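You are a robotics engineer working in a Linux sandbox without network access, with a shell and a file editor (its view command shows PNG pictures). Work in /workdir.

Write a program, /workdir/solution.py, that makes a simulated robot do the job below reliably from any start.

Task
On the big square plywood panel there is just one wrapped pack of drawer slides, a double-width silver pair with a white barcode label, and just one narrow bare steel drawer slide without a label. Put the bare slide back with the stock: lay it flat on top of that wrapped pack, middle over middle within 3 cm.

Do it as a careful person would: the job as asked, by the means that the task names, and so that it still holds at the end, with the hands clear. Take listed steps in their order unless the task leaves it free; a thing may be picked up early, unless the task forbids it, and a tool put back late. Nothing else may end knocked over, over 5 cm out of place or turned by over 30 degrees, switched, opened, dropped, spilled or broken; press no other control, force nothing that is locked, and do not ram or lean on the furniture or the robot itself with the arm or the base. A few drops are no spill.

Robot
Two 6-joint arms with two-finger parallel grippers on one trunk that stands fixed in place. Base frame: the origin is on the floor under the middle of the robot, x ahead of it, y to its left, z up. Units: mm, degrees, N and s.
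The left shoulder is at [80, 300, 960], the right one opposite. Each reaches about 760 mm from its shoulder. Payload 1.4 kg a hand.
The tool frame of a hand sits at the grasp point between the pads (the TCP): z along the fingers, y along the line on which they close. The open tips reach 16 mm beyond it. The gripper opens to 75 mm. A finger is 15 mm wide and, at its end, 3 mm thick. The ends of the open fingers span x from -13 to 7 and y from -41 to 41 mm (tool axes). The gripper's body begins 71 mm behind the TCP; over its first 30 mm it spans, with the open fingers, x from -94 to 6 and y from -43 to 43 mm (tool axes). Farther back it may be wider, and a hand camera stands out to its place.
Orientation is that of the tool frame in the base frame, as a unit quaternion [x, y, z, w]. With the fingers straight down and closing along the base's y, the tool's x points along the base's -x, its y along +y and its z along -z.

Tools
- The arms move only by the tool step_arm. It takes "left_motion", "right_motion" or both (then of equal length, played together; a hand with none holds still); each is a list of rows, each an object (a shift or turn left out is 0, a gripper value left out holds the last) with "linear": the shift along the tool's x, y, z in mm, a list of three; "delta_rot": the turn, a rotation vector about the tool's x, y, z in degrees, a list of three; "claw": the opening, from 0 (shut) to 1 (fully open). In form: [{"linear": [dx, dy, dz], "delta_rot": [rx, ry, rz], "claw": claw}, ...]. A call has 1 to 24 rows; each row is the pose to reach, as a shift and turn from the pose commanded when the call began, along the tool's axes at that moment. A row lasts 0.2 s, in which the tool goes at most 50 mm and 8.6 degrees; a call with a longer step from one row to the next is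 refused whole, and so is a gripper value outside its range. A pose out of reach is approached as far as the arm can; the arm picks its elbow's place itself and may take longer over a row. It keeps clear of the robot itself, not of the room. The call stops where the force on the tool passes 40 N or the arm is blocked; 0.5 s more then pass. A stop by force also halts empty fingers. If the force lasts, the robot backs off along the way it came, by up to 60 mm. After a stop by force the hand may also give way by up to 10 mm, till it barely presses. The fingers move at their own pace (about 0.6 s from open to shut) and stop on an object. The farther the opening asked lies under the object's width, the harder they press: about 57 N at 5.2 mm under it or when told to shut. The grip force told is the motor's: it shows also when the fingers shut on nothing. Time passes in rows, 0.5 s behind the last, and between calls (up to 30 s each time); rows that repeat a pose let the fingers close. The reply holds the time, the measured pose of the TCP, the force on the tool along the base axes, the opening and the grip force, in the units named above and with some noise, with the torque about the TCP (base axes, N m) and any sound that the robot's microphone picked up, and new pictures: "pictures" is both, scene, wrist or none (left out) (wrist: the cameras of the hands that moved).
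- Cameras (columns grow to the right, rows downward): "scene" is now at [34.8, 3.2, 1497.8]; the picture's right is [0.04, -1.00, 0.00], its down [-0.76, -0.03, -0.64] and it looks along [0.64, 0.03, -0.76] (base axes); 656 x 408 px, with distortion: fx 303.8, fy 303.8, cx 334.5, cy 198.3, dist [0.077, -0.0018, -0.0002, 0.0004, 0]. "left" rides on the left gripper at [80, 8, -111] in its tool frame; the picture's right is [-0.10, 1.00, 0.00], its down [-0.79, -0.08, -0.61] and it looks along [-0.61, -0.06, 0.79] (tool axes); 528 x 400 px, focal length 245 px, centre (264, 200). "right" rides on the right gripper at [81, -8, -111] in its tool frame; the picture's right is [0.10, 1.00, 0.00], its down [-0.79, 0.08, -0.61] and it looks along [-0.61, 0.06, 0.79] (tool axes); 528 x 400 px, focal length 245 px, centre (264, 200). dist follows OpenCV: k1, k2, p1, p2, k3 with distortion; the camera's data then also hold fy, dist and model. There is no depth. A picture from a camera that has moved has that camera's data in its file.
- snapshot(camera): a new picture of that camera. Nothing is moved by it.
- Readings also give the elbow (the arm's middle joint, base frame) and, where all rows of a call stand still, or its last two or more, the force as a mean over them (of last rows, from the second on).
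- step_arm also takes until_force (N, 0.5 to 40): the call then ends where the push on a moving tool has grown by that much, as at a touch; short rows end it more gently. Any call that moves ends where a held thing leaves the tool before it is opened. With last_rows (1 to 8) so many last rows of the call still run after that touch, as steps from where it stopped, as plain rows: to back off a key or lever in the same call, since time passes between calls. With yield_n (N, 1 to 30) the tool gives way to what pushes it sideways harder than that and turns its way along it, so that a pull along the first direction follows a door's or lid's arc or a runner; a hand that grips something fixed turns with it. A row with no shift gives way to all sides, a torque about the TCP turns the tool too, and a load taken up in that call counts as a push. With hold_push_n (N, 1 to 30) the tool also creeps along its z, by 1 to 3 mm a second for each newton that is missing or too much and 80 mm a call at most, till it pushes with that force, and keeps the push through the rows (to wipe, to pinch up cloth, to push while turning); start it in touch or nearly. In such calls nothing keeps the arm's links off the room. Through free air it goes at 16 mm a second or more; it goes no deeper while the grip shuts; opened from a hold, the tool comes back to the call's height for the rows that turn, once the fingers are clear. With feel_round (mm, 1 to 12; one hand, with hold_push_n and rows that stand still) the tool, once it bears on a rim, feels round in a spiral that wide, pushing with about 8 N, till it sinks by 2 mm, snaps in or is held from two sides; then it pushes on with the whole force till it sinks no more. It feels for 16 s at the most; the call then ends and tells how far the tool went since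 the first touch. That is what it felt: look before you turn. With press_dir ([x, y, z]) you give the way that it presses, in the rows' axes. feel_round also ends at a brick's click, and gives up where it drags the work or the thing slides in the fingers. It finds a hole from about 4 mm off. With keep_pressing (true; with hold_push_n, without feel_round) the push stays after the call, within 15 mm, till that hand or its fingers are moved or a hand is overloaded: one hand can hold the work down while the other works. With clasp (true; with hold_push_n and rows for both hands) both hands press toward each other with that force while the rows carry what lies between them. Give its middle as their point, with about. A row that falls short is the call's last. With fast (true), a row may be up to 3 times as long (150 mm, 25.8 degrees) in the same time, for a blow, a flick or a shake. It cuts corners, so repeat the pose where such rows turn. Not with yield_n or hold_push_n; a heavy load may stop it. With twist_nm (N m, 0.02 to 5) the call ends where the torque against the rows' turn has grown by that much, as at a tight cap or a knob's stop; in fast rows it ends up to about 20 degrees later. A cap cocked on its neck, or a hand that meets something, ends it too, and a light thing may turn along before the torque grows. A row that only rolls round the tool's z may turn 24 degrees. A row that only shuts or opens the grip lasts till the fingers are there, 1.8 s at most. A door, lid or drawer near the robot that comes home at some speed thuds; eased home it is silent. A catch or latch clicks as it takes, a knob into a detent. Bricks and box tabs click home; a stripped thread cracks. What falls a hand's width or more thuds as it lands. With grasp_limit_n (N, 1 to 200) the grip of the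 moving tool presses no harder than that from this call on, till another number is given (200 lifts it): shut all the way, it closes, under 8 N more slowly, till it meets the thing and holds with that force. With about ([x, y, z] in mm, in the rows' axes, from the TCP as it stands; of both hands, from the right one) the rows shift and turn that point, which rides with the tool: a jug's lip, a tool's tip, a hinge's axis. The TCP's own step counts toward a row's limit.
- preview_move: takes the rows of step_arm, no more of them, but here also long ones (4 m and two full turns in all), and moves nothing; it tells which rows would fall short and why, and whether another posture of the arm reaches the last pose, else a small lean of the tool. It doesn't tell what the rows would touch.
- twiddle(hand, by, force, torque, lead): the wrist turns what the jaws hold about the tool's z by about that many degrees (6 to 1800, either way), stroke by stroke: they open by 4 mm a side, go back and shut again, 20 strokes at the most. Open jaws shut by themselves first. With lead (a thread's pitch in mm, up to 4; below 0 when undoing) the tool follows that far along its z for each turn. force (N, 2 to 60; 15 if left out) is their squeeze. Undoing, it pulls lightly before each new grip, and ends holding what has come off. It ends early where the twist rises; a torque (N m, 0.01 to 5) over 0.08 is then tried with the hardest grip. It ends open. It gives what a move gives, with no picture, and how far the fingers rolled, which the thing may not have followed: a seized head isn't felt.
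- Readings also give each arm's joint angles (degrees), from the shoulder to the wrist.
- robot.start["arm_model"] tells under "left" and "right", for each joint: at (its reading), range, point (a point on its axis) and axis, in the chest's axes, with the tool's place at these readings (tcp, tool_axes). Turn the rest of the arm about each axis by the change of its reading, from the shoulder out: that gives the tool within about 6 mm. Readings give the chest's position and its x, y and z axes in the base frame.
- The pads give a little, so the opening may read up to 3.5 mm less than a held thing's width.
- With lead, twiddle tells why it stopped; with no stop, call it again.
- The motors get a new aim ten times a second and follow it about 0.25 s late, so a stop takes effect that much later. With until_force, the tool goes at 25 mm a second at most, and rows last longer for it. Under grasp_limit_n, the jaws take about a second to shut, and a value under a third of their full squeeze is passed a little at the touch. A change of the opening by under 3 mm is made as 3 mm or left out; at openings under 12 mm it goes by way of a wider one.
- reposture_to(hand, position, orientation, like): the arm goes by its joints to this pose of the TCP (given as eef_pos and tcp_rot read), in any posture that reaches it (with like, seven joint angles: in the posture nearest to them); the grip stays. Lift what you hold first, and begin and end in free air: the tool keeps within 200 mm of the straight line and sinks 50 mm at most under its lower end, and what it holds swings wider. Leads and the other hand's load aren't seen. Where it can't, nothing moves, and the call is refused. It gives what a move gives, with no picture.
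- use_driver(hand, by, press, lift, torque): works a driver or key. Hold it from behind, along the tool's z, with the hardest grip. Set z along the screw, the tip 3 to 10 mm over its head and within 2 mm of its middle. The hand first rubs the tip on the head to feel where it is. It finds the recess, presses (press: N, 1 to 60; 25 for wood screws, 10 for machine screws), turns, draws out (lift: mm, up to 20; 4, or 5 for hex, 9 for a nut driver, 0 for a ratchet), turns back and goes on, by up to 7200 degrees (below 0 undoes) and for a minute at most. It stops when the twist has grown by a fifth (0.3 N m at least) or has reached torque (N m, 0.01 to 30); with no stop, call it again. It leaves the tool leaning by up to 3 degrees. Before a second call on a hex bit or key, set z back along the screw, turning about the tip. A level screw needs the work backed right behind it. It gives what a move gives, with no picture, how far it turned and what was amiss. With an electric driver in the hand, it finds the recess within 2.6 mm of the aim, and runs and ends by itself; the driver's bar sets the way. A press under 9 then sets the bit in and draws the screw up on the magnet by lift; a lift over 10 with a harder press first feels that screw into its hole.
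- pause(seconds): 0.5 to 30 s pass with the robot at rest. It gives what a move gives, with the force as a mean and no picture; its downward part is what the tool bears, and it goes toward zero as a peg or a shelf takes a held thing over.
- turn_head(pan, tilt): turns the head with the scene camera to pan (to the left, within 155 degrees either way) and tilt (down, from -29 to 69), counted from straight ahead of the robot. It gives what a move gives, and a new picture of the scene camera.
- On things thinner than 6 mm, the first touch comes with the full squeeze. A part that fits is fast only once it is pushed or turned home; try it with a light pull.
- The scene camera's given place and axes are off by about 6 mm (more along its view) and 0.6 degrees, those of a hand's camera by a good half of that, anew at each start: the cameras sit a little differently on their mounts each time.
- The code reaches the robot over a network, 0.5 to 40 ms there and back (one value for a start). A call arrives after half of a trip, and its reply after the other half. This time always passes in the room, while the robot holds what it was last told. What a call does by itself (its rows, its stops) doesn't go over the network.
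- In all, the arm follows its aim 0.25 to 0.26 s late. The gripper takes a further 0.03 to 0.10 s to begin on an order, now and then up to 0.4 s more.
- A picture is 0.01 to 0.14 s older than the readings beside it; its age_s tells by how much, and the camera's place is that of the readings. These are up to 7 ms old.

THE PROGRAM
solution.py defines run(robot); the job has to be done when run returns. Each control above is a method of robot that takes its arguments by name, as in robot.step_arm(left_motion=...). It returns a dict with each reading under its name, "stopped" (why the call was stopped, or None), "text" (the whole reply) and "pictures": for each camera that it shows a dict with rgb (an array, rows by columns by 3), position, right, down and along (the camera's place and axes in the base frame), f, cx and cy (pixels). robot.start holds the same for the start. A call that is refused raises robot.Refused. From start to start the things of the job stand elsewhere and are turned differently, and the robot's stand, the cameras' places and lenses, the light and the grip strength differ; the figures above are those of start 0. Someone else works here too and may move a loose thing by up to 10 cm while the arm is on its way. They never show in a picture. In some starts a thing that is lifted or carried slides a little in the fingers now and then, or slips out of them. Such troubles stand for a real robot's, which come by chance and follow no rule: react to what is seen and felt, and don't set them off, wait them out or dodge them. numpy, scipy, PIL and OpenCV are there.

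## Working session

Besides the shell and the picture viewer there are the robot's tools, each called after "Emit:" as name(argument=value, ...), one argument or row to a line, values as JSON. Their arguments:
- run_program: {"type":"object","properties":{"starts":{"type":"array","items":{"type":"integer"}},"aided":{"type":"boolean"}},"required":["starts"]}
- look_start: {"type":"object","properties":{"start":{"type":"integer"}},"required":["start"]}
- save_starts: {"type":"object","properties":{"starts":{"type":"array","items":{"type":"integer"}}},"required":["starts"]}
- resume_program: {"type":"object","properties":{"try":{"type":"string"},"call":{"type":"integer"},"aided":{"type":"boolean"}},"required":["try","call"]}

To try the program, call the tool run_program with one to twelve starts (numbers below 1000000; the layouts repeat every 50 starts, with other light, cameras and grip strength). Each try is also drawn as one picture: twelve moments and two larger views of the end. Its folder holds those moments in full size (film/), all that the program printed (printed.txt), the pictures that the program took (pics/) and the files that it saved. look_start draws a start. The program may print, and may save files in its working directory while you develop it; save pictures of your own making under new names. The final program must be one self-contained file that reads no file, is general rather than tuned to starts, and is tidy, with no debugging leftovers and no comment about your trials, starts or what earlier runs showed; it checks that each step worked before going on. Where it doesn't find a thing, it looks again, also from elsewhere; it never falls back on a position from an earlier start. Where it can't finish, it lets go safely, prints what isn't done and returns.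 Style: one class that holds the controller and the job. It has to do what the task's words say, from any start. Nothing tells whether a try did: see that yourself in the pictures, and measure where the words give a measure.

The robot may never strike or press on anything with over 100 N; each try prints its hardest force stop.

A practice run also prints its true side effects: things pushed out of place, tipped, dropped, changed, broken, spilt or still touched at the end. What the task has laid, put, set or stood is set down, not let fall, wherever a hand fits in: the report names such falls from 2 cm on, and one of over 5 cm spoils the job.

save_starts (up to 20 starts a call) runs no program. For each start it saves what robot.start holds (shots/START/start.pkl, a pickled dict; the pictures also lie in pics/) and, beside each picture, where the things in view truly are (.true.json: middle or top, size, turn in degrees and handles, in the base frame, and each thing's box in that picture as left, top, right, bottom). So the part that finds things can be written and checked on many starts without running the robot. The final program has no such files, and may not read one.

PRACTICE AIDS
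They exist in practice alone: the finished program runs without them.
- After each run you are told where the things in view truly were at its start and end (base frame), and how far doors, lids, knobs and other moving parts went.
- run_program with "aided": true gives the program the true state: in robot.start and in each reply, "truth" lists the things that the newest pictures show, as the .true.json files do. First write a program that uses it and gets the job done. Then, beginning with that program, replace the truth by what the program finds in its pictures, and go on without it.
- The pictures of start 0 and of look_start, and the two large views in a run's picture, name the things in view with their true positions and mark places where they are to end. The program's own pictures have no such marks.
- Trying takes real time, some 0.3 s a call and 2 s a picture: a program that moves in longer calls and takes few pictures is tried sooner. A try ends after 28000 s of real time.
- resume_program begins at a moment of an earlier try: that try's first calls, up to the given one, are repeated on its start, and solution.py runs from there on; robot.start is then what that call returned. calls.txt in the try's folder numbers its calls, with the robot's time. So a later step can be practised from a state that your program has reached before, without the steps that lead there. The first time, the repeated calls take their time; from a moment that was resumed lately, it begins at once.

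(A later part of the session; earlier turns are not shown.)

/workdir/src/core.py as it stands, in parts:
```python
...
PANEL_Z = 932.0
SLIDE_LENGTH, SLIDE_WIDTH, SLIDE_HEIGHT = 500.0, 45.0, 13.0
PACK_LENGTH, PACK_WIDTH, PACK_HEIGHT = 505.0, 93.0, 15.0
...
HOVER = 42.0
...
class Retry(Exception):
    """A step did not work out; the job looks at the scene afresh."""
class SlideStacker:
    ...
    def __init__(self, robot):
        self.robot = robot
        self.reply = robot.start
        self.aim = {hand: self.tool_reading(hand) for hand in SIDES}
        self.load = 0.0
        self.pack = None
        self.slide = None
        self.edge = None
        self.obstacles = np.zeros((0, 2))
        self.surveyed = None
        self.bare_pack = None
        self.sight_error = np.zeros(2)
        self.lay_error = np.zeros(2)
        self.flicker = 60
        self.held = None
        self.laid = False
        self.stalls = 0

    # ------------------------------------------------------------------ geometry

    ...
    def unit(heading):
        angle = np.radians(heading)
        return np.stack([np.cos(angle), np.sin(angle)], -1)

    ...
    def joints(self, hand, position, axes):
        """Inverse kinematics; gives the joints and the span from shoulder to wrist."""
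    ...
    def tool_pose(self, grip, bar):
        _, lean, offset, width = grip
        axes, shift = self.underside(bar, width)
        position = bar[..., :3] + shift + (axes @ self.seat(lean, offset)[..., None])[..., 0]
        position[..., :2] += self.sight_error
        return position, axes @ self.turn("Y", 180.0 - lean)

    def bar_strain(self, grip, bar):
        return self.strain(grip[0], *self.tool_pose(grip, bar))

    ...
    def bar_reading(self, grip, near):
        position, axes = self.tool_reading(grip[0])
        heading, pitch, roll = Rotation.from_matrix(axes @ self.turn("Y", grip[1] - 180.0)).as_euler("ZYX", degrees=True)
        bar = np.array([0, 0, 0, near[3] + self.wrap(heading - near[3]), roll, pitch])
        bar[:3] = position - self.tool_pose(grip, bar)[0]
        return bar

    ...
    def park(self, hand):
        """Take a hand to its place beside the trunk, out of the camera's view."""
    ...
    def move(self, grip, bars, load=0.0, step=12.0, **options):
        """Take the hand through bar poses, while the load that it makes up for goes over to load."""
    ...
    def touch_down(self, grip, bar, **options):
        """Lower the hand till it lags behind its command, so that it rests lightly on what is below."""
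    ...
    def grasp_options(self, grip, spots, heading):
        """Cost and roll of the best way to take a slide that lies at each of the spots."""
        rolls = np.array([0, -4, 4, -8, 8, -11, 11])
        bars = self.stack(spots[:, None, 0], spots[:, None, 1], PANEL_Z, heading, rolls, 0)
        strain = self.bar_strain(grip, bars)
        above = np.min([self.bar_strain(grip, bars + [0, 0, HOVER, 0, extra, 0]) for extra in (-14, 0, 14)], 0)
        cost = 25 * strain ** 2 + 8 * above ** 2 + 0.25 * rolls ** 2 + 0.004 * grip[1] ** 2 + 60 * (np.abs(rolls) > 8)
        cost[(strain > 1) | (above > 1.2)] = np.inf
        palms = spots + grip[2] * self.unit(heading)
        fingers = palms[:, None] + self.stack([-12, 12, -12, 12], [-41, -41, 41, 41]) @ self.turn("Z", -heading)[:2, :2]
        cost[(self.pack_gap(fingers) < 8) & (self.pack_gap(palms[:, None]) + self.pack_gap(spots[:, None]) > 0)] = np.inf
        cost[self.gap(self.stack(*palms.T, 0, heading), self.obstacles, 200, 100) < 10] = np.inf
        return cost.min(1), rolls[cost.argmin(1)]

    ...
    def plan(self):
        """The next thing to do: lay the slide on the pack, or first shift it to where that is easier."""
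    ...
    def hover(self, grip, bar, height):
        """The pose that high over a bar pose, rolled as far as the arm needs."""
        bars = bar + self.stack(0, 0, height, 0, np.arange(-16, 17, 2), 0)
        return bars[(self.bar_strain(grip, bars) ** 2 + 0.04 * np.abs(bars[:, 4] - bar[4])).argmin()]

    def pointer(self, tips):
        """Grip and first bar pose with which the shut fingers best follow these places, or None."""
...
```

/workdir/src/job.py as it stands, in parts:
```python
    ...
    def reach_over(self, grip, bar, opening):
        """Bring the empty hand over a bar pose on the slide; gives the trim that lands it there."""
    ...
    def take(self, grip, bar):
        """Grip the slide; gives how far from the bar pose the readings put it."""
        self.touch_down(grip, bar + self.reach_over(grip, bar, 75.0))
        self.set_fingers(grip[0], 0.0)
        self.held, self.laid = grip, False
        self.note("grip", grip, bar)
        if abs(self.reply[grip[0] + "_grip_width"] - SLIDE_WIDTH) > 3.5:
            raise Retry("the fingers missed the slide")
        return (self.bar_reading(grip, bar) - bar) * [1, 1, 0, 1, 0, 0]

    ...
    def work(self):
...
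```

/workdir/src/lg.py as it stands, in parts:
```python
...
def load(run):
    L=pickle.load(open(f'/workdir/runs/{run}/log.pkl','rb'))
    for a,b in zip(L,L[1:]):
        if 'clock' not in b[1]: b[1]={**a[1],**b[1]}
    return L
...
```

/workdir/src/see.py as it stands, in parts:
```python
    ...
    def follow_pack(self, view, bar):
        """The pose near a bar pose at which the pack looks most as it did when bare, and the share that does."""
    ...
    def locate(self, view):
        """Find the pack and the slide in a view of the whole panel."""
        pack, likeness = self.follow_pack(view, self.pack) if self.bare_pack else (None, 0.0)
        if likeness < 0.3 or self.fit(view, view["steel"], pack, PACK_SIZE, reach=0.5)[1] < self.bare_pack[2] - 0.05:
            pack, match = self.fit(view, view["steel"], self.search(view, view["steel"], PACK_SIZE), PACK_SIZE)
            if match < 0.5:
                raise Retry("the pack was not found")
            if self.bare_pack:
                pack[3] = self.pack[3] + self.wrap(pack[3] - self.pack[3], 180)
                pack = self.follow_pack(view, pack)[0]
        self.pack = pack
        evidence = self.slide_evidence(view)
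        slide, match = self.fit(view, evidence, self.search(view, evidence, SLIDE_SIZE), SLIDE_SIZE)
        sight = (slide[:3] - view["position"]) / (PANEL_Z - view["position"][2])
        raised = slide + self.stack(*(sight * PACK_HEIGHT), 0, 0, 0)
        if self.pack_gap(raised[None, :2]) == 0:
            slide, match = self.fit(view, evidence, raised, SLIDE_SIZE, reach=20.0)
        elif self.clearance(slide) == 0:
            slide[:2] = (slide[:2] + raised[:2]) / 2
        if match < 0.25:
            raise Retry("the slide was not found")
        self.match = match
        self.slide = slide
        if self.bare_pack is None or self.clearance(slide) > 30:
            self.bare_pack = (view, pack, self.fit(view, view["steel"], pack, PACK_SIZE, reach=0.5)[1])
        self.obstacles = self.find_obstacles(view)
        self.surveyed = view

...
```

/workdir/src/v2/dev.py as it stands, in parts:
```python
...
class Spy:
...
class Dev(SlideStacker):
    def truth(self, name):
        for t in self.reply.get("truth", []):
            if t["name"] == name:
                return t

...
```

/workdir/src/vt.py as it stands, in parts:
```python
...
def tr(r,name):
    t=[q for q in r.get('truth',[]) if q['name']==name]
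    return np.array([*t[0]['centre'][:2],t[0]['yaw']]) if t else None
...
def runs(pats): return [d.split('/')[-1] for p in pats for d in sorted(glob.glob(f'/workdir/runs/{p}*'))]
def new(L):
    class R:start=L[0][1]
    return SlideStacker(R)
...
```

Emit:
run_program(
  starts=[26,27,28,29,31,32,33,35,36,38,39,66],
  aided=true,
)

```text
start 26: the program ran to its end; ended at 51 s after 26 calls; force stops 0; side effects: none; picture: runs/021_start26/film.png
truly, at the start (base frame, mm): drawer slide middle [387.0, -209.0, 938.0], turned 90.0 degrees; wrapped drawer slide pack middle [561.0, -39.0, 939.0], turned 78.0 degrees; slide inner rail middle [387.0, -214.0, 942.0], slid to -0.0 (shut 0.0, open 240.0); slide middle rail middle [387.0, -209.0, 936.0], slid to 0.0 (shut 0.0, open 240.0); tape measure middle [600.0, -500.0, 965.0], turned 90.0 degrees
truly, at the end (base frame, mm): drawer slide middle [552.0, -35.0, 953.0], turned 76.0 degrees; wrapped drawer slide pack middle [561.0, -39.0, 939.0], turned 78.0 degrees; tape measure middle [600.0, -500.0, 965.0], turned 90.0 degrees
truly, parts that move: slide inner rail slides from 0 (shut) to 240 (open) mm: -0 at the start, -0 to -0 on the way, 0 at the end; slide middle rail slides from 0 (shut) to 240 (open) mm: 0 at the start, 0 to 0 on the way, 0 at the end
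S [391 -211 932  90] m0.64 e66 gap 54 miss [-172 -168] TRUE [-174 -170] z938 t0 yaw12 abs[4 -2]
 plan 16.0 lay ('right', 35, 0) 0 [567 -39  78 -16] 
 hover n0 w[1 0]/0.87
 over n0 foot 979 z 993
S [553 -39 947 76] m0.87 e231 gap 0 miss [-10  3] TRUE [-9 4] z953 t0 yaw-2 abs[1 -4]
Done: the slide lies on the pack, 11 mm from its middle.

start 27: the program ran to its end; ended at 80 s after 39 calls; force stops 0; side effects: none; picture: runs/021_start27/film.png
truly, at the start (base frame, mm): drawer slide middle [397.0, -188.0, 938.0], turned 90.0 degrees; wrapped drawer slide pack middle [576.0, -6.0, 939.0], turned -86.0 degrees; slide inner rail middle [397.0, -193.0, 942.0], slid to -0.0 (shut 0.0, open 240.0); slide middle rail middle [397.0, -188.0, 936.0], slid to -0.0 (shut 0.0, open 240.0); tape measure middle [650.0, -350.0, 965.0], turned 90.0 degrees
truly, at the end (base frame, mm): drawer slide middle [574.0, -4.0, 953.0], turned 95.0 degrees; wrapped drawer slide pack middle [576.0, -6.0, 939.0], turned -86.0 degrees
truly, parts that move: slide inner rail slides from 0 (shut) to 240 (open) mm: -0 at the start, -0 to -0 on the way, 0 at the end; slide middle rail slides from 0 (shut) to 240 (open) mm: -0 at the start, -0 to -0 on the way, 0 at the end
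S [410 -199 932  90] m0.84 e24 gap 105 miss [-179 -179] TRUE [-179 -182] z938 t0 yaw-4 abs[13 -11]
 plan 21.0 lay ('right', -30, 0) 0 [593 -15 -85  24] DRAG [25.   0.1]
 hover n0 w[-13   0]/1.00
Trying again: stopped in row 13 (right hand): the held thing left the tool; the commanded pose is now the measured one
S [435 -202 932  91] m0.80 e50 gap 86 miss [-154 -182] TRUE [-156 -185] z938 t0 yaw-3 abs[15 -11]
 plan 19.0 lay ('right', -30, 0) 0 [593 -15 -85  20] 
 hover n0 w[-16   0]/0.97
 over n0 foot 959 z 986
S [584 -16 947 95] m0.93 e202 gap 0 miss [-5 3] TRUE [-2 2] z953 t0 yaw1 abs[10 -12]
Done: the slide lies on the pack, 6 mm from its middle.

start 28: the program ran to its end; ended at 54 s after 27 calls; force stops 0; side effects: none; picture: runs/021_start28/film.png
truly, at the start (base frame, mm): drawer slide middle [397.0, -298.0, 938.0], turned 90.0 degrees; wrapped drawer slide pack middle [548.0, 18.0, 939.0], turned -90.0 degrees; slide inner rail middle [397.0, -303.0, 942.0], slid to -0.0 (shut 0.0, open 240.0); slide middle rail middle [397.0, -298.0, 936.0], slid to -0.0 (shut 0.0, open 240.0); tape measure middle [600.0, -400.0, 965.0], turned 90.0 degrees
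truly, at the end (base frame, mm): drawer slide middle [537.0, 21.0, 953.0], turned 89.0 degrees; wrapped drawer slide pack middle [548.0, 18.0, 939.0], turned -90.0 degrees; tape measure middle [600.0, -400.0, 965.0], turned 90.0 degrees
truly, parts that move: slide inner rail slides from 0 (shut) to 240 (open) mm: -0 at the start, -0 to -0 on the way, 0 at the end; slide middle rail slides from 0 (shut) to 240 (open) mm: -0 at the start, -0 to -0 on the way, 0 at the end
S [403 -305 932  89] m0.71 e75 gap 81 miss [-150 -312] TRUE [-151 -316] z938 t0 yaw0 abs[6 -7]
 plan 24.0 lay ('right', 20, 0) 0 [557  13  89 -30] 
 hover n0 w[-7  0]/0.87
 over n0 foot 979 z 998
S [543 11 947 89] m0.88 e217 gap 0 miss [-10  1] TRUE [-11  3] z953 t0 yaw-1 abs[6 -9]
Done: the slide lies on the pack, 11 mm from its middle.

start 29: the program ran to its end; ended at 57 s after 27 calls; force stops 0; side effects: none; picture: runs/021_start29/film.png
truly, at the start (base frame, mm): drawer slide middle [500.0, -105.0, 938.0], turned 90.0 degrees; wrapped drawer slide pack middle [719.0, -13.0, 939.0], turned 84.0 degrees; slide inner rail middle [500.0, -110.0, 942.0], slid to -0.0 (shut 0.0, open 240.0); slide middle rail middle [500.0, -105.0, 936.0], slid to 0.0 (shut 0.0, open 240.0)
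truly, at the end (base frame, mm): drawer slide middle [723.0, -10.0, 953.0], turned 85.0 degrees; wrapped drawer slide pack middle [719.0, -13.0, 939.0], turned 84.0 degrees
truly, parts that move: slide inner rail slides from 0 (shut) to 240 (open) mm: -0 at the start, -0 to -0 on the way, 0 at the end; slide middle rail slides from 0 (shut) to 240 (open) mm: 0 at the start, 0 to 0 on the way, 0 at the end
S [490 -106 932  90] m0.64 e32 gap 114 miss [-210 -90] TRUE [-219 -92] z938 t0 yaw6 abs[-9 -1]
 plan 41.0 lay ('right', 35, 0) 0 [706 -14  83 -50] DRAG [20.  0.]
 hover n0 w[10  0]/1.01
 over n0 foot 948 z 978
S [704 -17 947 84] m0.73 e246 gap 0 miss [2 -1] TRUE [4 3] z953 t0 yaw1 abs[-18 -7]
Done: the slide lies on the pack, 3 mm from its middle.

start 31: the program ran to its end; ended at 56 s after 25 calls; force stops 0; side effects: none; picture: runs/021_start31/film.png
truly, at the start (base frame, mm): drawer slide middle [460.0, -151.0, 938.0], turned 90.0 degrees; wrapped drawer slide pack middle [585.0, 88.0, 939.0], turned -82.0 degrees; tape measure middle [600.0, -400.0, 965.0], turned 90.0 degrees; slide inner rail middle [460.0, -156.0, 942.0], slid to -0.0 (shut 0.0, open 240.0); slide middle rail middle [460.0, -151.0, 936.0], slid to 0.0 (shut 0.0, open 240.0)
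truly, at the end (base frame, mm): drawer slide middle [594.0, 100.0, 953.0], turned 98.0 degrees; wrapped drawer slide pack middle [585.0, 88.0, 939.0], turned -82.0 degrees; tape measure middle [600.0, -400.0, 965.0], turned 90.0 degrees
truly, parts that move: slide inner rail slides from 0 (shut) to 240 (open) mm: -0 at the start, -0 to -0 on the way, 0 at the end; slide middle rail slides from 0 (shut) to 240 (open) mm: 0 at the start, 0 to 0 on the way, 0 at the end
S [475 -137 932  90] m0.70 e141 gap 56 miss [-127 -240] TRUE [-125 -239] z938 t0 yaw-8 abs[15 13]
 plan 36.0 lay ('right', 35, 0) 0 [604 108  97 -44] 
 hover n0 w[-12   0]/0.98
 over n0 foot 964 z 986
S [610 110 947 98] m0.84 e280 gap 0 miss [8 7] TRUE [9 12] z953 t0 yaw0 abs[16 10]
Done: the slide lies on the pack, 11 mm from its middle.

start 32: the program ran to its end; ended at 56 s after 25 calls; force stops 0; side effects: none; picture: runs/021_start32/film.png
truly, at the start (base frame, mm): drawer slide middle [444.0, -64.0, 938.0], turned 90.0 degrees; wrapped drawer slide pack middle [663.0, 176.0, 939.0], turned -95.0 degrees; slide middle rail middle [444.0, -64.0, 936.0], slid to 0.0 (shut 0.0, open 240.0); slide inner rail middle [444.0, -69.0, 942.0], slid to -0.0 (shut 0.0, open 240.0); tape measure middle [600.0, -300.0, 965.0], turned 90.0 degrees
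truly, at the end (base frame, mm): drawer slide middle [666.0, 167.0, 953.0], turned 87.0 degrees; wrapped drawer slide pack middle [663.0, 176.0, 939.0], turned -94.0 degrees
truly, parts that move: slide middle rail slides from 0 (shut) to 240 (open) mm: 0 at the start, 0 to 0 on the way, 0 at the end; slide inner rail slides from 0 (shut) to 240 (open) mm: -0 at the start, -0 to -0 on the way, 0 at the end
S [443 -58 932 89] m0.70 e123 gap 127 miss [-216 -236] TRUE [-219 -240] z938 t0 yaw5 abs[0 5]
 plan 30.0 lay ('left', 35, 0) 0 [664 182 -94  36] 
 hover n0 w[5 0]/0.85
 over n0 foot 948 z 975
S [660 170 947 85] m0.73 e341 gap 0 miss [0 -6] TRUE [3 -9] z953 t0 yaw1 abs[-5 3]
Done: the slide lies on the pack, 7 mm from its middle.

start 33: the program ran to its end; ended at 52 s after 26 calls; force stops 0; side effects: none; picture: runs/021_start33/film.png
truly, at the start (base frame, mm): drawer slide middle [437.0, -77.0, 938.0], turned 90.0 degrees; wrapped drawer slide pack middle [593.0, -1.0, 939.0], turned 99.0 degrees; slide middle rail middle [437.0, -77.0, 936.0], slid to 0.0 (shut 0.0, open 240.0); slide inner rail middle [437.0, -82.0, 942.0], slid to -0.0 (shut 0.0, open 240.0); tape measure middle [650.0, -450.0, 965.0], turned 90.0 degrees
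truly, at the end (base frame, mm): drawer slide middle [594.0, 4.0, 953.0], turned 102.0 degrees; wrapped drawer slide pack middle [593.0, -1.0, 939.0], turned 99.0 degrees
truly, parts that move: slide middle rail slides from 0 (shut) to 240 (open) mm: 0 at the start, 0 to 0 on the way, 0 at the end; slide inner rail slides from 0 (shut) to 240 (open) mm: -0 at the start, -0 to -0 on the way, 0 at the end
S [452 -76 932 90] m0.75 e70 gap 64 miss [-160 -80] TRUE [-156 -76] z938 t0 yaw-9 abs[15 0]
 plan 29.0 lay ('right', 20, 0) 0 [615   5  99 -38] 
 hover n0 w[-17   0]/0.84
 over n0 foot 972 z 995
S [610  7 947 102] m0.81 e230 gap 0 miss [-1 3] TRUE [1 5] z953 t0 yaw3 abs[16 3]
Done: the slide lies on the pack, 4 mm from its middle.

start 35: the program ran to its end; ended at 59 s after 27 calls; force stops 0; side effects: none; picture: runs/021_start35/film.png
truly, at the start (base frame, mm): drawer slide middle [356.0, -105.0, 938.0], turned 90.0 degrees; wrapped drawer slide pack middle [657.0, 191.0, 939.0], turned 75.0 degrees; slide inner rail middle [356.0, -110.0, 942.0], slid to -0.0 (shut 0.0, open 240.0); slide middle rail middle [356.0, -105.0, 936.0], slid to -0.0 (shut 0.0, open 240.0)
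truly, at the end (base frame, mm): drawer slide middle [657.0, 196.0, 953.0], turned 75.0 degrees; wrapped drawer slide pack middle [657.0, 191.0, 939.0], turned 75.0 degrees
truly, parts that move: slide inner rail slides from 0 (shut) to 240 (open) mm: -0 at the start, -0 to -0 on the way, 0 at the end; slide middle rail slides from 0 (shut) to 240 (open) mm: -0 at the start, -0 to -0 on the way, 0 at the end
S [357 -103 932  90] m0.79 e34 gap 167 miss [-297 -292] TRUE [-301 -296] z938 t0 yaw15 abs[1 1]
 plan 29.0 lay ('left', 25, 0) 0 [ 661  194 -104   38] DRAG [20.   0.1]
 hover n0 w[3 0]/0.73
 over n0 foot 972 z 994
S [650 193 947 75] m0.89 e332 gap 0 miss [-4 4] TRUE [0 5] z953 t0 yaw0 abs[-6 -2]
Done: the slide lies on the pack, 6 mm from its middle.

start 36: the program ran to its end; ended at 56 s after 26 calls; force stops 0; side effects: none; picture: runs/021_start36/film.png
truly, at the start (base frame, mm): drawer slide middle [344.0, -140.0, 938.0], turned 90.0 degrees; wrapped drawer slide pack middle [620.0, 81.0, 939.0], turned -108.0 degrees; slide inner rail middle [344.0, -145.0, 942.0], slid to -0.0 (shut 0.0, open 240.0); slide middle rail middle [344.0, -140.0, 936.0], slid to 0.0 (shut 0.0, open 240.0); tape measure middle [600.0, -400.0, 965.0], turned 90.0 degrees
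truly, at the end (base frame, mm): drawer slide middle [626.0, 86.0, 953.0], turned 73.0 degrees; wrapped drawer slide pack middle [620.0, 81.0, 939.0], turned -108.0 degrees; tape measure middle [600.0, -400.0, 965.0], turned 90.0 degrees
truly, parts that move: slide inner rail slides from 0 (shut) to 240 (open) mm: -0 at the start, -0 to -0 on the way, 0 at the end; slide middle rail slides from 0 (shut) to 240 (open) mm: 0 at the start, 0 to 0 on the way, 0 at the end
S [353 -134 932  89] m0.80 e23 gap 131 miss [-278 -212] TRUE [-276 -221] z938 t0 yaw18 abs[9 5]
 plan 30.0 lay ('left', 30, 0) 0 [ 637   82 -108   36] DRAG [30.  -0.2]
 hover n0 w[-1  0]/0.92
 over n0 foot 980 z 1000
S [636 87 947 72] m0.82 e307 gap 0 miss [4 9] TRUE [6 5] z953 t0 yaw1 abs[10 1]
Done: the slide lies on the pack, 11 mm from its middle.

start 38: the program ran to its end; ended at 177 s after 85 calls; force stops 0; side effects: none; picture: runs/021_start38/film.png
truly, at the start (base frame, mm): drawer slide middle [414.0, -236.0, 938.0], turned 90.0 degrees; wrapped drawer slide pack middle [636.0, 125.0, 939.0], turned -82.0 degrees; slide inner rail middle [414.0, -241.0, 942.0], slid to -0.0 (shut 0.0, open 240.0); slide middle rail middle [414.0, -236.0, 936.0], slid to 0.0 (shut 0.0, open 240.0); tape measure middle [600.0, -400.0, 965.0], turned 90.0 degrees
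truly, at the end (base frame, mm): drawer slide middle [649.0, 135.0, 953.0], turned 99.0 degrees; wrapped drawer slide pack middle [636.0, 125.0, 939.0], turned -82.0 degrees; tape measure middle [600.0, -400.0, 965.0], turned 90.0 degrees
truly, parts that move: slide inner rail slides from 0 (shut) to 240 (open) mm: -0 at the start, -0 to -0 on the way, 0 at the end; slide middle rail slides from 0 (shut) to 240 (open) mm: 0 at the start, 0 to 0 on the way, 0 at the end
S [422 -237 932  90] m0.81 e95 gap 170 miss [-224 -366] TRUE [-222 -361] z938 t0 yaw-8 abs[8 -1]
 plan 53.0 lay ('right', -20, 0) 0 [651 135 -81  58] 
 hover n0 w[-6  0]/1.00
Trying again: stopped in row 10 (right hand): the held thing left the tool; the commanded pose is now the measured one
S [432 -237 932  90] m0.87 e105 gap 161 miss [-214 -366] TRUE [-213 -362] z938 t0 yaw-8 abs[9 0]
 plan 50.0 lay ('right', -20, 0) 0 [651 135 -81  56] 
 hover n0 w[-6  0]/1.12
Trying again: stopped in row 10 (right hand): the held thing left the tool; the commanded pose is now the measured one
S [439 -239 932  89] m0.81 e112 gap 152 miss [-207 -368] TRUE [-206 -363] z938 t0 yaw-9 abs[9 -1]
 plan 50.0 lay ('right', -20, 0) 0 [651 135 -81  56] 
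 hover n0 w[-6  0]/1.09
Trying again: stopped in row 8 (right hand): the held thing left the tool; the commanded pose is now the measured one
S [458 -148 932  89] m0.75 e133 gap 119 miss [-188 -277] TRUE [-186 -274] z938 t0 yaw-9 abs[8 0]
 plan 50.0 lay ('right', -25, 0) 0 [650 134 -81  54] 
 hover n0 w[-6  0]/1.07
Trying again: stopped in row 11 (right hand): the held thing left the tool; the commanded pose is now the measured one
S [461 -151 932  88] m0.77 e136 gap 114 miss [-185 -279] TRUE [-183 -276] z938 t0 yaw-9 abs[8 0]
 plan 50.0 lay ('right', -25, 0) 0 [650 134 -81  54] 
 hover n0 w[-7  0]/1.12
 over n0 foot 947 z 977
S [657 137 947 98] m0.90 e335 gap 0 miss [10 9] TRUE [13 10] z953 t0 yaw1 abs[8 2]
Done: the slide lies on the pack, 14 mm from its middle.

start 39: the program ran to its end; ended at 91 s after 43 calls; force stops 0; side effects: none; picture: runs/021_start39/film.png
truly, at the start (base frame, mm): drawer slide middle [375.0, -136.0, 938.0], turned 90.0 degrees; wrapped drawer slide pack middle [592.0, 86.0, 939.0], turned -93.0 degrees; slide inner rail middle [375.0, -141.0, 942.0], slid to -0.0 (shut 0.0, open 240.0); slide middle rail middle [375.0, -136.0, 936.0], slid to 0.0 (shut 0.0, open 240.0); tape measure middle [600.0, -400.0, 965.0], turned 90.0 degrees
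truly, at the end (base frame, mm): drawer slide middle [579.0, 91.0, 953.0], turned 85.0 degrees; wrapped drawer slide pack middle [592.0, 86.0, 939.0], turned -93.0 degrees; tape measure middle [600.0, -400.0, 965.0], turned 90.0 degrees
truly, parts that move: slide inner rail slides from 0 (shut) to 240 (open) mm: -0 at the start, -0 to -0 on the way, 0 at the end; slide middle rail slides from 0 (shut) to 240 (open) mm: 0 at the start, 0 to 0 on the way, 0 at the end
S [377 -135 932  89] m0.73 e55 gap 134 miss [-213 -217] TRUE [-217 -222] z938 t0 yaw3 abs[2 0]
 plan 21.0 lay ('left', 35, 0) 0 [595  86 -92  22] 
 hover n0 w[-6  0]/0.97
Trying again: stopped in row 7 (left hand): the held thing left the tool; the commanded pose is now the measured one
S [429 -83 932 88] m0.74 e107 gap 84 miss [-162 -165] TRUE [-166 -167] z938 t0 yaw2 abs[3 -2]
 plan 20.0 lay ('left', 35, 0) 0 [594  85 -92  22] 
 hover n0 w[-8  0]/0.97
 over n0 foot 978 z 993
S [574 82 947 84] m0.91 e254 gap 0 miss [-16  1] TRUE [-13  5] z953 t0 yaw-2 abs[-4 -8]
Done: the slide lies on the pack, 17 mm from its middle.

start 66: the program ran to its end; ended at 271 s after 136 calls; force stops 0; side effects: none; picture: runs/021_start66/film.png
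truly, at the start (base frame, mm): drawer slide middle [587.0, -55.0, 938.0], turned 90.0 degrees; wrapped drawer slide pack middle [805.0, 80.0, 939.0], turned 75.0 degrees; slide inner rail middle [587.0, -60.0, 942.0], slid to -0.0 (shut 0.0, open 240.0); slide middle rail middle [587.0, -55.0, 936.0], slid to -0.0 (shut 0.0, open 240.0)
truly, at the end (base frame, mm): drawer slide middle [797.0, 71.0, 953.0], turned 74.0 degrees; wrapped drawer slide pack middle [805.0, 80.0, 939.0], turned 75.0 degrees
truly, parts that move: slide inner rail slides from 0 (shut) to 240 (open) mm: -0 at the start, -0 to 0.1 on the way, 0 at the end; slide middle rail slides from 0 (shut) to 240 (open) mm: -0 at the start, -0 to 0.1 on the way, 0 at the end
S [593 -54 932 89] m0.62 e120 gap 84 miss [-219 -130] TRUE [-218 -135] z938 t0 yaw15 abs[6 0]
 plan 257.0 shift ('right', -30, 160) 11 [525 106 -90   0] DRAG [-80.    1.2]
 hover n0 w[-5  0]/0.93
S [516 -54 932 80] m0.68 e44 gap 173 miss [-295 -130] TRUE [-293 -136] z938 t0 yaw7 abs[4 1]
 plan 177.0 shift ('right', 25, -160) 0 [519  87  80   0] 
 hover n0 w[-2  0]/0.87
S [526 88 932 80] m0.62 e53 gap 187 miss [-285  12] TRUE [-284  9] z938 t0 yaw6 abs[5 0]
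 plan 174.0 lay ('left', 20, 0) 8 [ 806   79 -102   68] DRAG [-9.9  1.7]
 hover n0 w[-12   1]/0.79
Trying again: the fingers missed the slide
S [558 81 932 81] m0.56 e86 gap 148 miss [-253  5] TRUE [-252  3] z938 t0 yaw7 abs[5 -1]
 plan 157.0 shift ('right', 30, -195) 0 [522 106  81   0] DRAG [-44.6   6.3]
 hover n0 w[-6  0]/0.84
S [527 103 932 78] m0.61 e54 gap 195 miss [-284  27] TRUE [-283  23] z938 t0 yaw5 abs[5 0]
 plan 146.0 lay ('left', 20, 0) 8 [ 806   78 -106   68] DRAG [-9.8  1.9]
 hover n0 w[-12   2]/0.77
Trying again: the fingers missed the slide
S [543 99 932 78] m0.57 e71 gap 180 miss [-268  23] TRUE [-268  20] z938 t0 yaw4 abs[6 0]
 plan 140.0 lay ('left', 20, 0) 8 [ 812   77 -106   68] DRAG [-29.4   6. ]
 hover n0 w[-5  0]/0.79
S [516 109 932 74] m0.63 e43 gap 222 miss [-296  33] TRUE [-294  26] z938 t0 yaw1 abs[5 3]
 plan 146.0 lay ('left', 15, 0) 8 [ 806   78 -106   68] 
 hover n0 w[-11   2]/0.83
 over n0 foot 951 z 980
S [801 63 947 72] m0.89 e329 gap 0 miss [-10 -12] TRUE [-8 -9] z953 t0 yaw-1 abs[4 -7]
Done: the slide lies on the pack, 16 mm from its middle.
```

```bash
cd /workdir/src; python - <<'EOF'
from vt import *
for run,h in (('021_start38','right'),('021_start66','left')):
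    L=load(run);j=new(L)
    for i,(t,r,x) in enumerate(L):
        if t=='grip' and x['grip'][0]==h:
            g,b=x['grip'],x['bar'];print('--',run,g,b)
            k0=max(k for k in range(i) if L[k][0]=='hover')
            print('   true',tr(L[k0][1],'drawer slide'))
            for t2,r2,x2 in L[k0:i+3]:
                j.reply=r2;print('  ',t2[:5],r2['clock'],j.bar_reading(g,b)-b,r2[h+'_force'],r2[h+'_grip_width'],r2[h+'_finger_force'],np.array(r2[h+'_joint angles'])[[1,3,4]],(r2['stopped'] or '')[:20],[l[:60] for l in r2['text'].split('\n') if 'sound' in l or 'reach' in l or 'heard' in l])
EOF
```

```text
-- 021_start38 ('right', -20, 0, 45.0) [ 422.4 -238.   932.   -90.     0.     0. ]
   true [ 414. -236.   90.]
   hover 21.4 [ 0.  -0.  41.8  0.   4.   0.1] [0.3, -0.5, 1.8] 74.9 0.1 [17.3 87.  73.9]  []
   step_ 23.0 [-5.2  0.4 13.7  0.1 -0.3  0.2] [1.0, -0.9, 1.9] 74.9 0.1 [20.5 89.5 72.5]  []
   step_ 24.2 [-6.  -1.3 -1.6  0.  -0.7 -0.3] [0.5, -0.2, 3.4] 74.9 0.1 [21.  92.  69.7]  []
   step_ 24.9 [-4.4  0.2 -2.3 -0.1 -0.1  0.5] [3.0, -1.3, 5.8] 74.9 0.1 [21.  92.5 68.8]  []
   step_ 25.6 [-4.6  0.3 -2.2 -0.1 -0.1  0.5] [1.7, -1.6, 5.4] 74.9 0.0 [21.  92.5 68.9]  []
   grip 27.1 [-3.  -0.2 -2.4 -0.   0.2  0.4] [1.9, -2.2, 5.9] 45.1 50.1 [21.  92.5 68.5]  []
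   step_ 30.2 [ 6.9  8.8 55.8  0.4 17.3  2.3] [0.5, 0.3, -0.2] 0.0 37.9 [ 7.  98.2 59.9] stopped in row 10 (r []
   step_ 31.3 [ 6.9  9.1 55.8  0.5 17.2  2.4] [-0.2, 0.1, -0.2] 54.7 0.0 [ 7.  98.2 59.9]  []
-- 021_start38 ('right', -20, 0, 45.0) [ 432.  -237.8  932.   -90.     0.     0. ]
   true [ 423. -237.   90.]
   hover 49.1 [-6.3  0.5 39.7 -0.1  3.4  0.1] [-3.3, -0.4, -0.8] 74.9 0.1 [18.6 85.8 74.4]  []
   step_ 50.8 [-5.6  0.1 13.5  0.  -0.1 -0. ] [-4.8, -1.5, -0.3] 74.9 0.0 [22.3 86.9 73. ]  []
   step_ 51.9 [-5.9 -1.1 -1.6  0.1 -0.3 -0.3] [1.3, -0.7, 3.9] 74.6 0.0 [22.8 89.6 69.9]  []
   step_ 52.6 [-4.4  0.1 -2.5 -0.   0.2  0.4] [3.6, -1.8, 7.3] 74.6 0.0 [22.8 90.  69.1]  []
   step_ 53.4 [-4.7  0.3 -2.5 -0.   0.2  0.4] [0.6, -1.9, 4.8] 74.6 0.0 [22.7 90.2 69. ]  []
   grip 54.8 [-4.8  0.3 -2.9  0.1  0.3  0.4] [-1.8, -1.3, 3.9] 45.1 49.8 [22.8 90.2 69. ]  []
   step_ 57.9 [ 4.   8.8 55.4  0.6 17.1  2.3] [0.2, 1.0, -0.1] 0.0 38.4 [ 8.8 96.3 60.5] stopped in row 10 (r []
   step_ 59.0 [ 3.9  9.1 55.4  0.6 17.1  2.3] [-0.3, 0.1, 0.1] 55.0 0.0 [ 8.8 96.2 60.5]  []
-- 021_start38 ('right', -20, 0, 45.0) [ 439.  -239.9  932.   -90.6    0.     0. ]
   true [ 430. -238.   89.]
   hover 77.2 [-6.7  0.  40.2 -0.1  3.7  0.2] [-7.1, 0.5, -3.2] 74.9 0.0 [19.7 84.2 74.5]  []
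   step_ 78.9 [-4.  -1.1 12.4 -0.2  0.3 -0. ] [-6.2, 0.8, -1.0] 74.9 0.0 [23.6 85.3 72.8]  []
   step_ 80.0 [-3.  -2.  -1.9 -0.   0.1 -0.3] [0.8, -0.3, 3.6] 74.9 0.1 [24.5 87.3 70.2]  []
   step_ 80.8 [-1.  -0.4 -2.8 -0.   0.6  0.4] [3.0, -1.9, 6.5] 74.9 0.0 [24.5 87.6 69.3]  []
   step_ 81.5 [-1.2 -0.5 -2.8 -0.1  0.7  0.4] [2.3, -0.7, 5.4] 74.9 0.0 [24.4 87.8 69.1]  []
   grip 83.1 [ 1.8 -0.6 -3.6 -0.2  1.5  0.4] [2.0, -2.0, 4.7] 44.8 49.7 [24.4 87.9 68.3]  []
   step_ 85.8 [ 3.9 -1.4 35.  -0.5 13.3 -0.8] [5.3, -2.1, -5.2] 44.8 50.3 [13.  94.  61.6]  []
   step_ 88.5 [ 22.4 139.3  78.6   3.4  51.3   3.3] [0.3, -0.4, 0.2] 0.0 38.2 [ -8.7 125.3   8.5] stopped in row 8 (ri []
-- 021_start38 ('right', -25, 0, 45.0) [ 458.7 -148.6  932.   -90.6    0.     0. ]
   true [ 450. -149.   89.]
   hover 111.3 [-7.3 -0.1 41.3  0.1 -0.2 -0.1] [-3.6, 0.9, 0.6] 74.9 0.0 [26.3 76.7 74.2]  []
   step_ 113.0 [-6.9  0.1 13.5  0.  -0.  -0.1] [0.5, -0.6, 1.5] 74.9 0.1 [26.6 82.8 67.7]  []
   step_ 114.2 [-6.5  0.3 -0.4 -0.1 -0.4 -0.1] [-1.7, 0.0, 2.3] 74.9 0.1 [27.3 84.8 65.3]  []
   step_ 114.9 [-4.9  1.9 -0.8  0.2  0.1  0.7] [0.7, -0.1, 4.4] 74.9 0.0 [27.3 85.3 64.3]  []
   step_ 115.6 [-4.7  1.  -0.8  0.2  0.1  0.7] [-2.9, 0.3, 1.7] 74.9 0.0 [27.3 85.3 64.3]  []
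   grip 117.1 [-3.8  1.9 -1.4  0.2  0.3  0.9] [2.9, -0.2, 3.3] 45.1 50.2 [27.4 85.3 64. ]  []
   step_ 120.0 [ 6.7  8.1 40.   0.9 18.4  2.7] [0.0, -0.8, -0.8] 0.0 38.6 [13.4 97.2 47.7] stopped in row 11 (r []
   step_ 121.0 [ 6.6  8.4 40.1  0.9 18.4  2.7] [0.1, -0.5, -0.8] 55.0 0.0 [13.4 97.2 47.7]  []
-- 021_start38 ('right', -25, 0, 45.0) [ 461.6 -151.2  932.   -91.3    0.     0. ]
   true [ 453. -151.   89.]
   hover 141.3 [-6.4 -0.4 40.7 -0.1 -0.1 -0.2] [-5.5, -0.5, -1.7] 74.9 0.1 [26.7 76.3 74. ]  []
   step_ 142.8 [-6.7  0.2 12.3  0.1  0.1 -0.2] [2.2, 0.5, 1.2] 74.9 0.1 [26.7 82.8 67.3]  []
   step_ 144.0 [-7.2 -0.5 -0.3 -0.   0.1 -0.1] [3.1, -0.4, 4.6] 74.9 0.1 [27.  85.3 64.5]  []
   step_ 144.7 [-4.9  1.5 -1.3  0.1  0.7  0.7] [3.9, 1.7, 4.2] 74.9 0.1 [27.1 85.8 63.3]  []
   step_ 145.5 [-4.9  1.9 -1.2  0.1  0.7  0.8] [-2.4, 0.6, 2.6] 74.9 0.0 [27.1 85.8 63.3]  []
   grip 146.9 [-2.7  2.1 -2.   0.3  1.1  0.8] [0.4, 0.1, 4.5] 44.8 50.0 [27.2 85.6 62.9]  []
   step_ 150.3 [-1.5  1.8 36.  -0.  22.8 -0.2] [7.1, 0.6, -4.6] 44.8 49.6 [  8.2 104.   41.8]  []
   step_ 155.7 [115.7 285.9  38.7   9.2  65.3  -0.1] [-7.0, -5.6, -8.7] 44.8 49.7 [ 38.   85.5 -11. ]  []
-- 021_start66 ('left', 20, 0, 45.0) [526.6  88.8 932.  -99.5   8.    0. ]
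   true [521.  89.  81.]
   hover 101.8 [-0.6 -0.5 43.5 -0.2  8.5 -0.1] [0.6, -0.2, 1.3] 75.0 0.0 [38.3 50.5 70.5]  []
   step_ 103.4 [-10.8   1.2  11.8  -0.2   0.1   0.1] [-10.9, 3.6, -4.5] 75.0 0.0 [46.2 43.  78.3]  []
   step_ 104.6 [-11.2   2.    1.4  -0.2   0.1  -0. ] [-0.9, -1.3, 4.1] 75.0 0.1 [44.8 47.9 74.8]  []
   step_ 105.3 [-11.4   1.9   1.3  -0.2   0.8  -0.2] [5.0, -2.5, 8.7] 75.0 0.1 [43.5 50.3 72.9]  []
   step_ 106.0 [-11.3   2.1   1.2  -0.2   0.7  -0.2] [-11.2, 2.7, -0.3] 75.0 0.1 [43.8 49.8 73.3]  []
   grip 107.5 [-12.5   1.1   5.9  -0.3   0.8  -0.6] [-0.1, -0.7, 6.7] 0.0 39.4 [43.4 49.4 73.8]  []
   step_ 108.7 [-17.6   2.1  -0.3  -0.2  -0.9  -0.6] [-2.2, 0.8, 3.4] 55.2 0.4 [43.9 49.8 74.5]  []
   step_ 111.0 [12.1  2.9 53.4 -0.1  6.2 -1.4] [3.2, -1.2, 2.4] 55.2 0.0 [49.4 28.  84. ]  []
-- 021_start66 ('left', 20, 0, 45.0) [ 527.6  103.4  932.  -101.1    8.     0. ]
   true [522. 103.  80.]
   hover 174.3 [-6.3  0.  41.7  0.1  8.1 -0.1] [-0.5, 0.0, 1.0] 75.0 0.0 [35.8 54.8 69.9]  []
   step_ 176.4 [-12.7   0.6  11.9  -0.1  -0.1   0. ] [3.9, -2.9, 1.8] 75.0 0.1 [44.9 45.1 78.7]  []
   step_ 177.7 [-12.6   0.5   1.1  -0.1  -0.1   0. ] [-10.0, 2.2, -1.2] 75.0 0.1 [43.9 49.5 75.3]  []
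   step_ 178.4 [-12.7   0.2   1.   -0.1   0.    0. ] [4.8, -1.7, 8.1] 75.0 0.0 [43.5 50.2 74.7]  []
   step_ 179.2 [-12.6   0.3   1.   -0.1   0.    0. ] [-5.6, 1.1, 2.1] 75.0 0.1 [43.5 50.1 74.8]  []
   grip 180.5 [-12.9  -0.6   6.3  -0.2   0.7  -0.3] [0.0, -0.7, 5.7] 0.0 39.0 [42.9 50.1 74.9]  []
   step_ 181.7 [-13.3  -0.5   1.9  -0.2   0.1  -0.3] [-5.5, 1.1, 1.0] 54.8 0.2 [43.4 50.2 74.8]  []
   step_ 184.2 [17.6 -1.9 49.7 -0.5  6.7 -1.2] [4.8, -1.7, 1.4] 55.0 0.1 [50.2 27.5 84.5]  []
-- 021_start66 ('left', 15, 0, 45.0) [ 516.1  109.8  932.  -105.2    8.     0. ]
   true [511. 106.  76.]
   hover 237.4 [-4.7 -0.  41.3  0.   7.9  0.1] [-8.0, 1.9, -3.0] 74.8 0.1 [34.  57.5 70.7]  []
   step_ 239.1 [-11.7   0.5  10.5  -0.4  -0.1  -0.1] [-0.7, -0.1, 0.6] 74.8 0.1 [42.  50.2 78. ]  []
   step_ 240.3 [-11.9  -0.1   0.9  -0.4  -0.1  -0.2] [0.3, 0.2, 4.3] 74.8 0.2 [41.5 53.4 75.4]  []
   step_ 241.2 [-11.6   0.8   0.7  -0.4   0.3  -0.2] [-2.2, 0.7, 5.5] 74.8 0.1 [40.8 54.8 74.3]  []
   step_ 242.0 [-11.7   0.4   0.9  -0.4   0.1  -0.3] [-7.4, 2.4, 1.2] 74.8 0.2 [40.9 54.6 74.5]  []
   grip 243.4 [-7.6 -0.9  0.1  0.6  1.  -0.5] [1.8, -1.3, 5.5] 45.8 50.8 [40.8 54.9 73.2]  []
   step_ 246.4 [ 5.  -2.2 25.9  0.7  9.9 -0. ] [8.3, -3.5, -4.2] 44.7 47.3 [33.5 62.4 64.4]  []
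   over 250.2 [276.3 -34.   23.9  -0.2  63.   -0.4] [-19.0, 5.9, -6.1] 44.7 47.1 [60.9 48.7 -0.8]  []
```

```bash
cd /workdir/src; cat > d4.py <<'EOF'
from vt import *
import collections
rows=[]
for run in runs(sys.argv[1:]):
    try: L=load(run)
    except Exception: continue
    out=[]
    for i,(t,r,x) in enumerate(L):
        if t=='grip' and x:
            h=x['grip'][0];w=r[h+'_grip_width']
            if abs(w-45)>3.5: out.append('miss');continue
            res='ok'
            for k in range(i+1,min(i+9,len(L))):
                if L[k][0] in('set','shifted','survey'): break
                if L[k][1].get('stopped') and 'left the tool' in L[k][1]['stopped']:
                    res=f"SLIP c{k-i} r{L[k][1]['stopped'].split()[3]} t{L[k][1]['clock']-r['clock']:.1f}";break
            rows.append((w,x['grip'][1],x['bar'][4],res!='ok',r[h+'_finger_force'],abs(x['grip'][2])))
            out.append(f"{h[0]}{x['grip'][1]}/{x['bar'][4]:.0f} w{w:.1f} f{r[h+'_finger_force']:.0f} {res}")
    if any('SLIP' in o for o in out): print(run,' | '.join(out))
R=np.array(rows);print(len(R),R[:,3].mean())
for name,col in(('w',np.round(R[:,0]/0.3)*0.3),('lean',np.round(R[:,1]/15)*15),('roll',abs(R[:,2])),('f',np.round(R[:,4]/5)*5),('off',R[:,5]>0)):
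    print(name,[(round(float(v),1),int(R[col==v,3].sum()),int((col==v).sum())) for v in np.unique(col)])
EOF
python d4.py 01 02
```

```text
010_start2 r-25/8 w46.6 f53 SLIP c1 r9 t2.3 | l-30/-4 w46.2 f53 ok | l35/4 w46.2 f53 ok
011_start17 l-30/0 w45.0 f53 ok | l30/4 w44.8 f53 SLIP c2 r12 t6.0
012_start0 r-25/8 w45.9 f57 SLIP c1 r10 t3.4 | r-25/8 w45.6 f57 ok
013_start18 l35/0 w44.9 f60 SLIP c2 r8 t5.1 | miss | miss | miss
013_start7 l35/0 w44.9 f53 SLIP c1 r12 t3.1 | l35/4 w44.7 f53 SLIP c1 r12 t3.2 | l35/0 w44.9 f53 ok
016_start23 l35/4 w45.1 f56 SLIP c2 r6 t5.1 | l35/4 w45.1 f56 ok
016_start37 l35/4 w46.2 f52 SLIP c2 r5 t3.9 | l35/8 w46.0 f52 SLIP c2 r4 t4.1 | l35/4 w45.8 f52 ok | l25/8 w45.6 f52 SLIP c2 r7 t5.3 | l25/4 w45.8 f52 SLIP c1 r10 t2.7 | l25/4 w45.6 f52 ok
017_start52 r-30/8 w46.4 f52 ok | r-30/4 w46.1 f52 SLIP c1 r9 t2.8 | l35/11 w46.4 f53 ok | r35/0 w45.4 f52 SLIP c2 r8 t5.0 | r35/0 w45.4 f52 ok | l20/-8 w46.4 f52 ok
017_start53 r30/-4 w45.5 f52 ok | l20/0 w45.1 f52 ok | r-5/8 w46.2 f52 ok | r30/0 w44.8 f52 SLIP c2 r7 t5.1 | r25/-4 w46.2 f52 ok
017_start71 l35/4 w44.9 f57 SLIP c1 r12 t3.9 | l35/4 w44.9 f57 ok
017_start72 l35/0 w44.8 f55 SLIP c2 r15 t6.6 | l35/0 w44.8 f55 SLIP c2 r10 t6.0 | l15/0 w45.1 f55 ok | l35/0 w44.8 f55 SLIP c1 r11 t3.1 | l35/0 w44.8 f55 ok
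019_start72 l35/0 w44.8 f54 SLIP c1 r10 t3.0 | l35/0 w44.8 f55 ok
021_start27 r-30/0 w44.9 f50 SLIP c1 r13 t3.6 | r-30/0 w44.9 f50 ok
021_start38 r-20/0 w45.1 f50 SLIP c1 r10 t3.1 | r-20/0 w45.1 f50 SLIP c1 r10 t3.1 | r-20/0 w44.8 f50 SLIP c2 r8 t5.4 | r-25/0 w45.1 f50 SLIP c1 r11 t2.9 | r-25/0 w44.8 f50 ok
021_start39 l35/0 w45.1 f55 SLIP c2 r7 t5.0 | l35/0 w45.2 f56 ok
106 0.2358490566037736
w [(44.7, 8, 23), (45.0, 9, 42), (45.3, 1, 14), (45.6, 1, 8), (45.9, 3, 9), (46.2, 2, 6), (46.5, 1, 4)]
lean [(-30.0, 5, 17), (-15.0, 3, 12), (0.0, 0, 2), (15.0, 0, 13), (30.0, 17, 62)]
roll [(0.0, 14, 63), (4.0, 7, 29), (8.0, 4, 12), (11.0, 0, 2)]
f [(50.0, 12, 40), (55.0, 12, 50), (60.0, 1, 16)]
off [(0.0, 20, 82), (1.0, 5, 24)]
```

```bash
cd /workdir/src; python - <<'EOF'
from vt import *
L=load('021_start66');j=new(L)
for i,(t,r,x) in enumerate(L):
    if t=='grip' and x['grip'][0]=='left':
        g,b=x['grip'],x['bar']
        for se in (-5,-12):
            j.sight_error=np.array([se,0.])
            for roll in (0,4,8):
                bb=b.copy();bb[4]=roll
                q,span=j.joints(g[0],*j.tool_pose(g,bb))
                ab=[j.bar_strain(g,bb+[0,0,HOVER,0,e,0]) for e in(-14,0,14)]
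                print(g[1],se,roll,q,span.round(),j.bar_strain(g,bb).round(2),np.round(ab,2))
EOF
```

```text
20 -5 0 [-22.1  57.9  12.  105.6 -19.5 -76.6] 531.0 1.98 [5.2 2.8 0.4]
20 -5 4 [-22.5  56.9  12.  102.6 -18.6 -76.4] 516.0 1.46 [4.6 2.2 0. ]
20 -5 8 [-22.8  47.5  29.5  90.5 -17.6 -76.2] 499.0 0.58 [3.9 1.6 0. ]
20 -12 0 [-22.4  57.5  12.  105.8 -19.5 -76.3] 526.0 1.73 [5.  2.6 0.2]
20 -12 4 [-22.8  53.5  18.3  99.6 -18.5 -76. ] 510.0 1.21 [4.3 1.9 0. ]
20 -12 8 [-23.2  44.8  34.2  88.4 -17.6 -75.8] 493.0 0.33 [3.6 1.6 0. ]
20 -5 0 [-20.5  57.7  12.  106.9 -19.7 -80. ] 529.0 1.89 [5.2 2.8 0.3]
20 -5 4 [-20.8  56.7  12.  103.8 -19.  -79.8] 513.0 1.57 [4.5 2.1 0. ]
20 -5 8 [-21.1  46.4  31.4  90.8 -18.3 -79.7] 497.0 0.48 [3.8 1.6 0. ]
20 -12 0 [-20.8  57.4  12.  107.1 -19.7 -79.7] 523.0 1.84 [4.9 2.5 0.2]
20 -12 4 [-21.1  52.   21.1  99.4 -19.  -79.5] 508.0 1.2 [4.3 1.9 0. ]
20 -12 8 [-21.4  43.8  35.9  88.8 -18.3 -79.3] 491.0 0.31 [3.6 1.6 0. ]
15 -5 0 [-22.1  57.3  12.  108.9 -14.9 -82.8] 523.0 1.99 [4.9 2.5 0.3]
15 -5 4 [-22.3  51.4  22.1 100.7 -14.4 -82.7] 507.0 1.31 [4.2 2.1 0. ]
15 -5 8 [-22.5  43.4  36.5  90.3 -13.9 -82.5] 490.0 0.44 [3.5 1.7 0. ]
15 -12 0 [-22.4  57.   12.  109.1 -14.9 -82.5] 517.0 2.01 [4.6 2.3 0.2]
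15 -12 4 [-22.6  48.1  28.   97.9 -14.4 -82.3] 501.0 1.08 [4.  2.1 0. ]
15 -12 8 [-22.9  41.1  40.4  88.6 -13.8 -82.2] 485.0 0.3 [3.3 1.4 0. ]
```

```bash
cd /workdir/src; python - <<'EOF'
c=open('core.py').read();j=open('job.py').read();s=open('see.py').read()
def rep(t,a,b):
    assert t.count(a)==1,(t.count(a),a)
    return t.replace(a,b)
c=rep(c,"        self.stalls = 0\n","        self.stalls = 0\n        self.misses = 0\n")
c=rep(c,'''        cost = 25 * strain ** 2 + 8 * above ** 2 + 0.25 * rolls ** 2 + 0.004 * grip[1] ** 2 + 60 * (np.abs(rolls) > 8)
''','''        cost = 25 * strain ** 2 + 8 * above ** 2 + 0.004 * grip[1] ** 2
        cost += (0.25 + self.misses) * rolls ** 2 + 60 * (np.abs(rolls) > 8)
''')
j=rep(j,'''            raise Retry("the fingers missed the slide")''','''            self.misses += 1
            raise Retry("the fingers missed the slide")''')
s=rep(s,'''                pack = self.follow_pack(view, pack)[0]
''','''                trials = [pack + [*(aside * self.unit(pack[3] + 90)), 0, 0, 0, 0] for aside in range(-24, 25, 8)]
                followed, likeness = max((self.follow_pack(view, bar) for bar in trials), key=lambda pair: pair[1])
                pack = followed if likeness > 0.3 else pack
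''')
open('core.py','w').write(c);open('job.py','w').write(j);open('see.py','w').write(s)
EOF
cat > mover.py <<'EOF'


class Mover(Dev):
    """The robot itself plays the other worker, then goes on with its stale plan."""
    done = False
    blind = 0

    def disturbed(self, carried=None):
        if self.blind:
            self.blind -= 1
            self.count = -1
            return False
        return super().disturbed(carried)

    def push(self, spot, travel):
        tips = np.r_[spot, PANEL_Z]
        grip, bar = self.pointer(np.array([tips, tips + [*travel, 0]]))
        self.blind += 1
        keep = self.sight_slide
        self.sight_slide = lambda *a: None
        command = self.touch_down(grip, bar + self.reach_over(grip, bar, 0.0))
        self.sight_slide = keep
        command[2] += 5
        command[:2] += travel
        self.move(grip, command, -1.0, step=10.0)
        bar[:3] = self.bar_reading(grip, bar)[:3]
        bar[:2] -= 8 * travel / np.linalg.norm(travel)
        self.move(grip, [bar, bar + [0, 0, 25, 0, 0, 0], self.hover(grip, bar, 60)], 0.0, step=20.0)
        self.park(grip[0])

    def advance(self):
        if not self.done:
            self.done = True
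            key = int(self.truth("wrapped drawer slide pack")["centre"][0])
            what, along, amount, late = MOVES[key]
            bar, width = (self.pack, PACK_WIDTH) if what == "pack" else (self.slide, SLIDE_WIDTH)
            out = self.unit(bar[3] + 90) * np.sign(self.unit(bar[3] + 90)[0]) * np.sign(amount)
            spot = bar[:2] + along * self.unit(bar[3]) * np.sign(self.unit(bar[3])[1]) - (width / 2 + 22) * out
            self.push(spot, (abs(amount) + 25) * out)
            self.blind = late
            print("MOVED", MOVES[key])
        return super().advance()


MOVES = {561: ("pack", 0, 60, 0), 576: ("pack", 40, 50, 1), 548: ("slide", 0, 35, 0), 585: ("pack", 0, -55, 0),
         593: ("slide", 0, 62, 0), 592: ("pack", -30, -60, 1)}


def run(robot):
    spy = Spy(robot)
    try:
        Mover(spy).work()
    finally:
        pickle.dump(spy.log, open("log.pkl", "wb"))
EOF
cat core.py see.py job.py dev.py mover.py > ../solution.py
```

```text
(no output)
```

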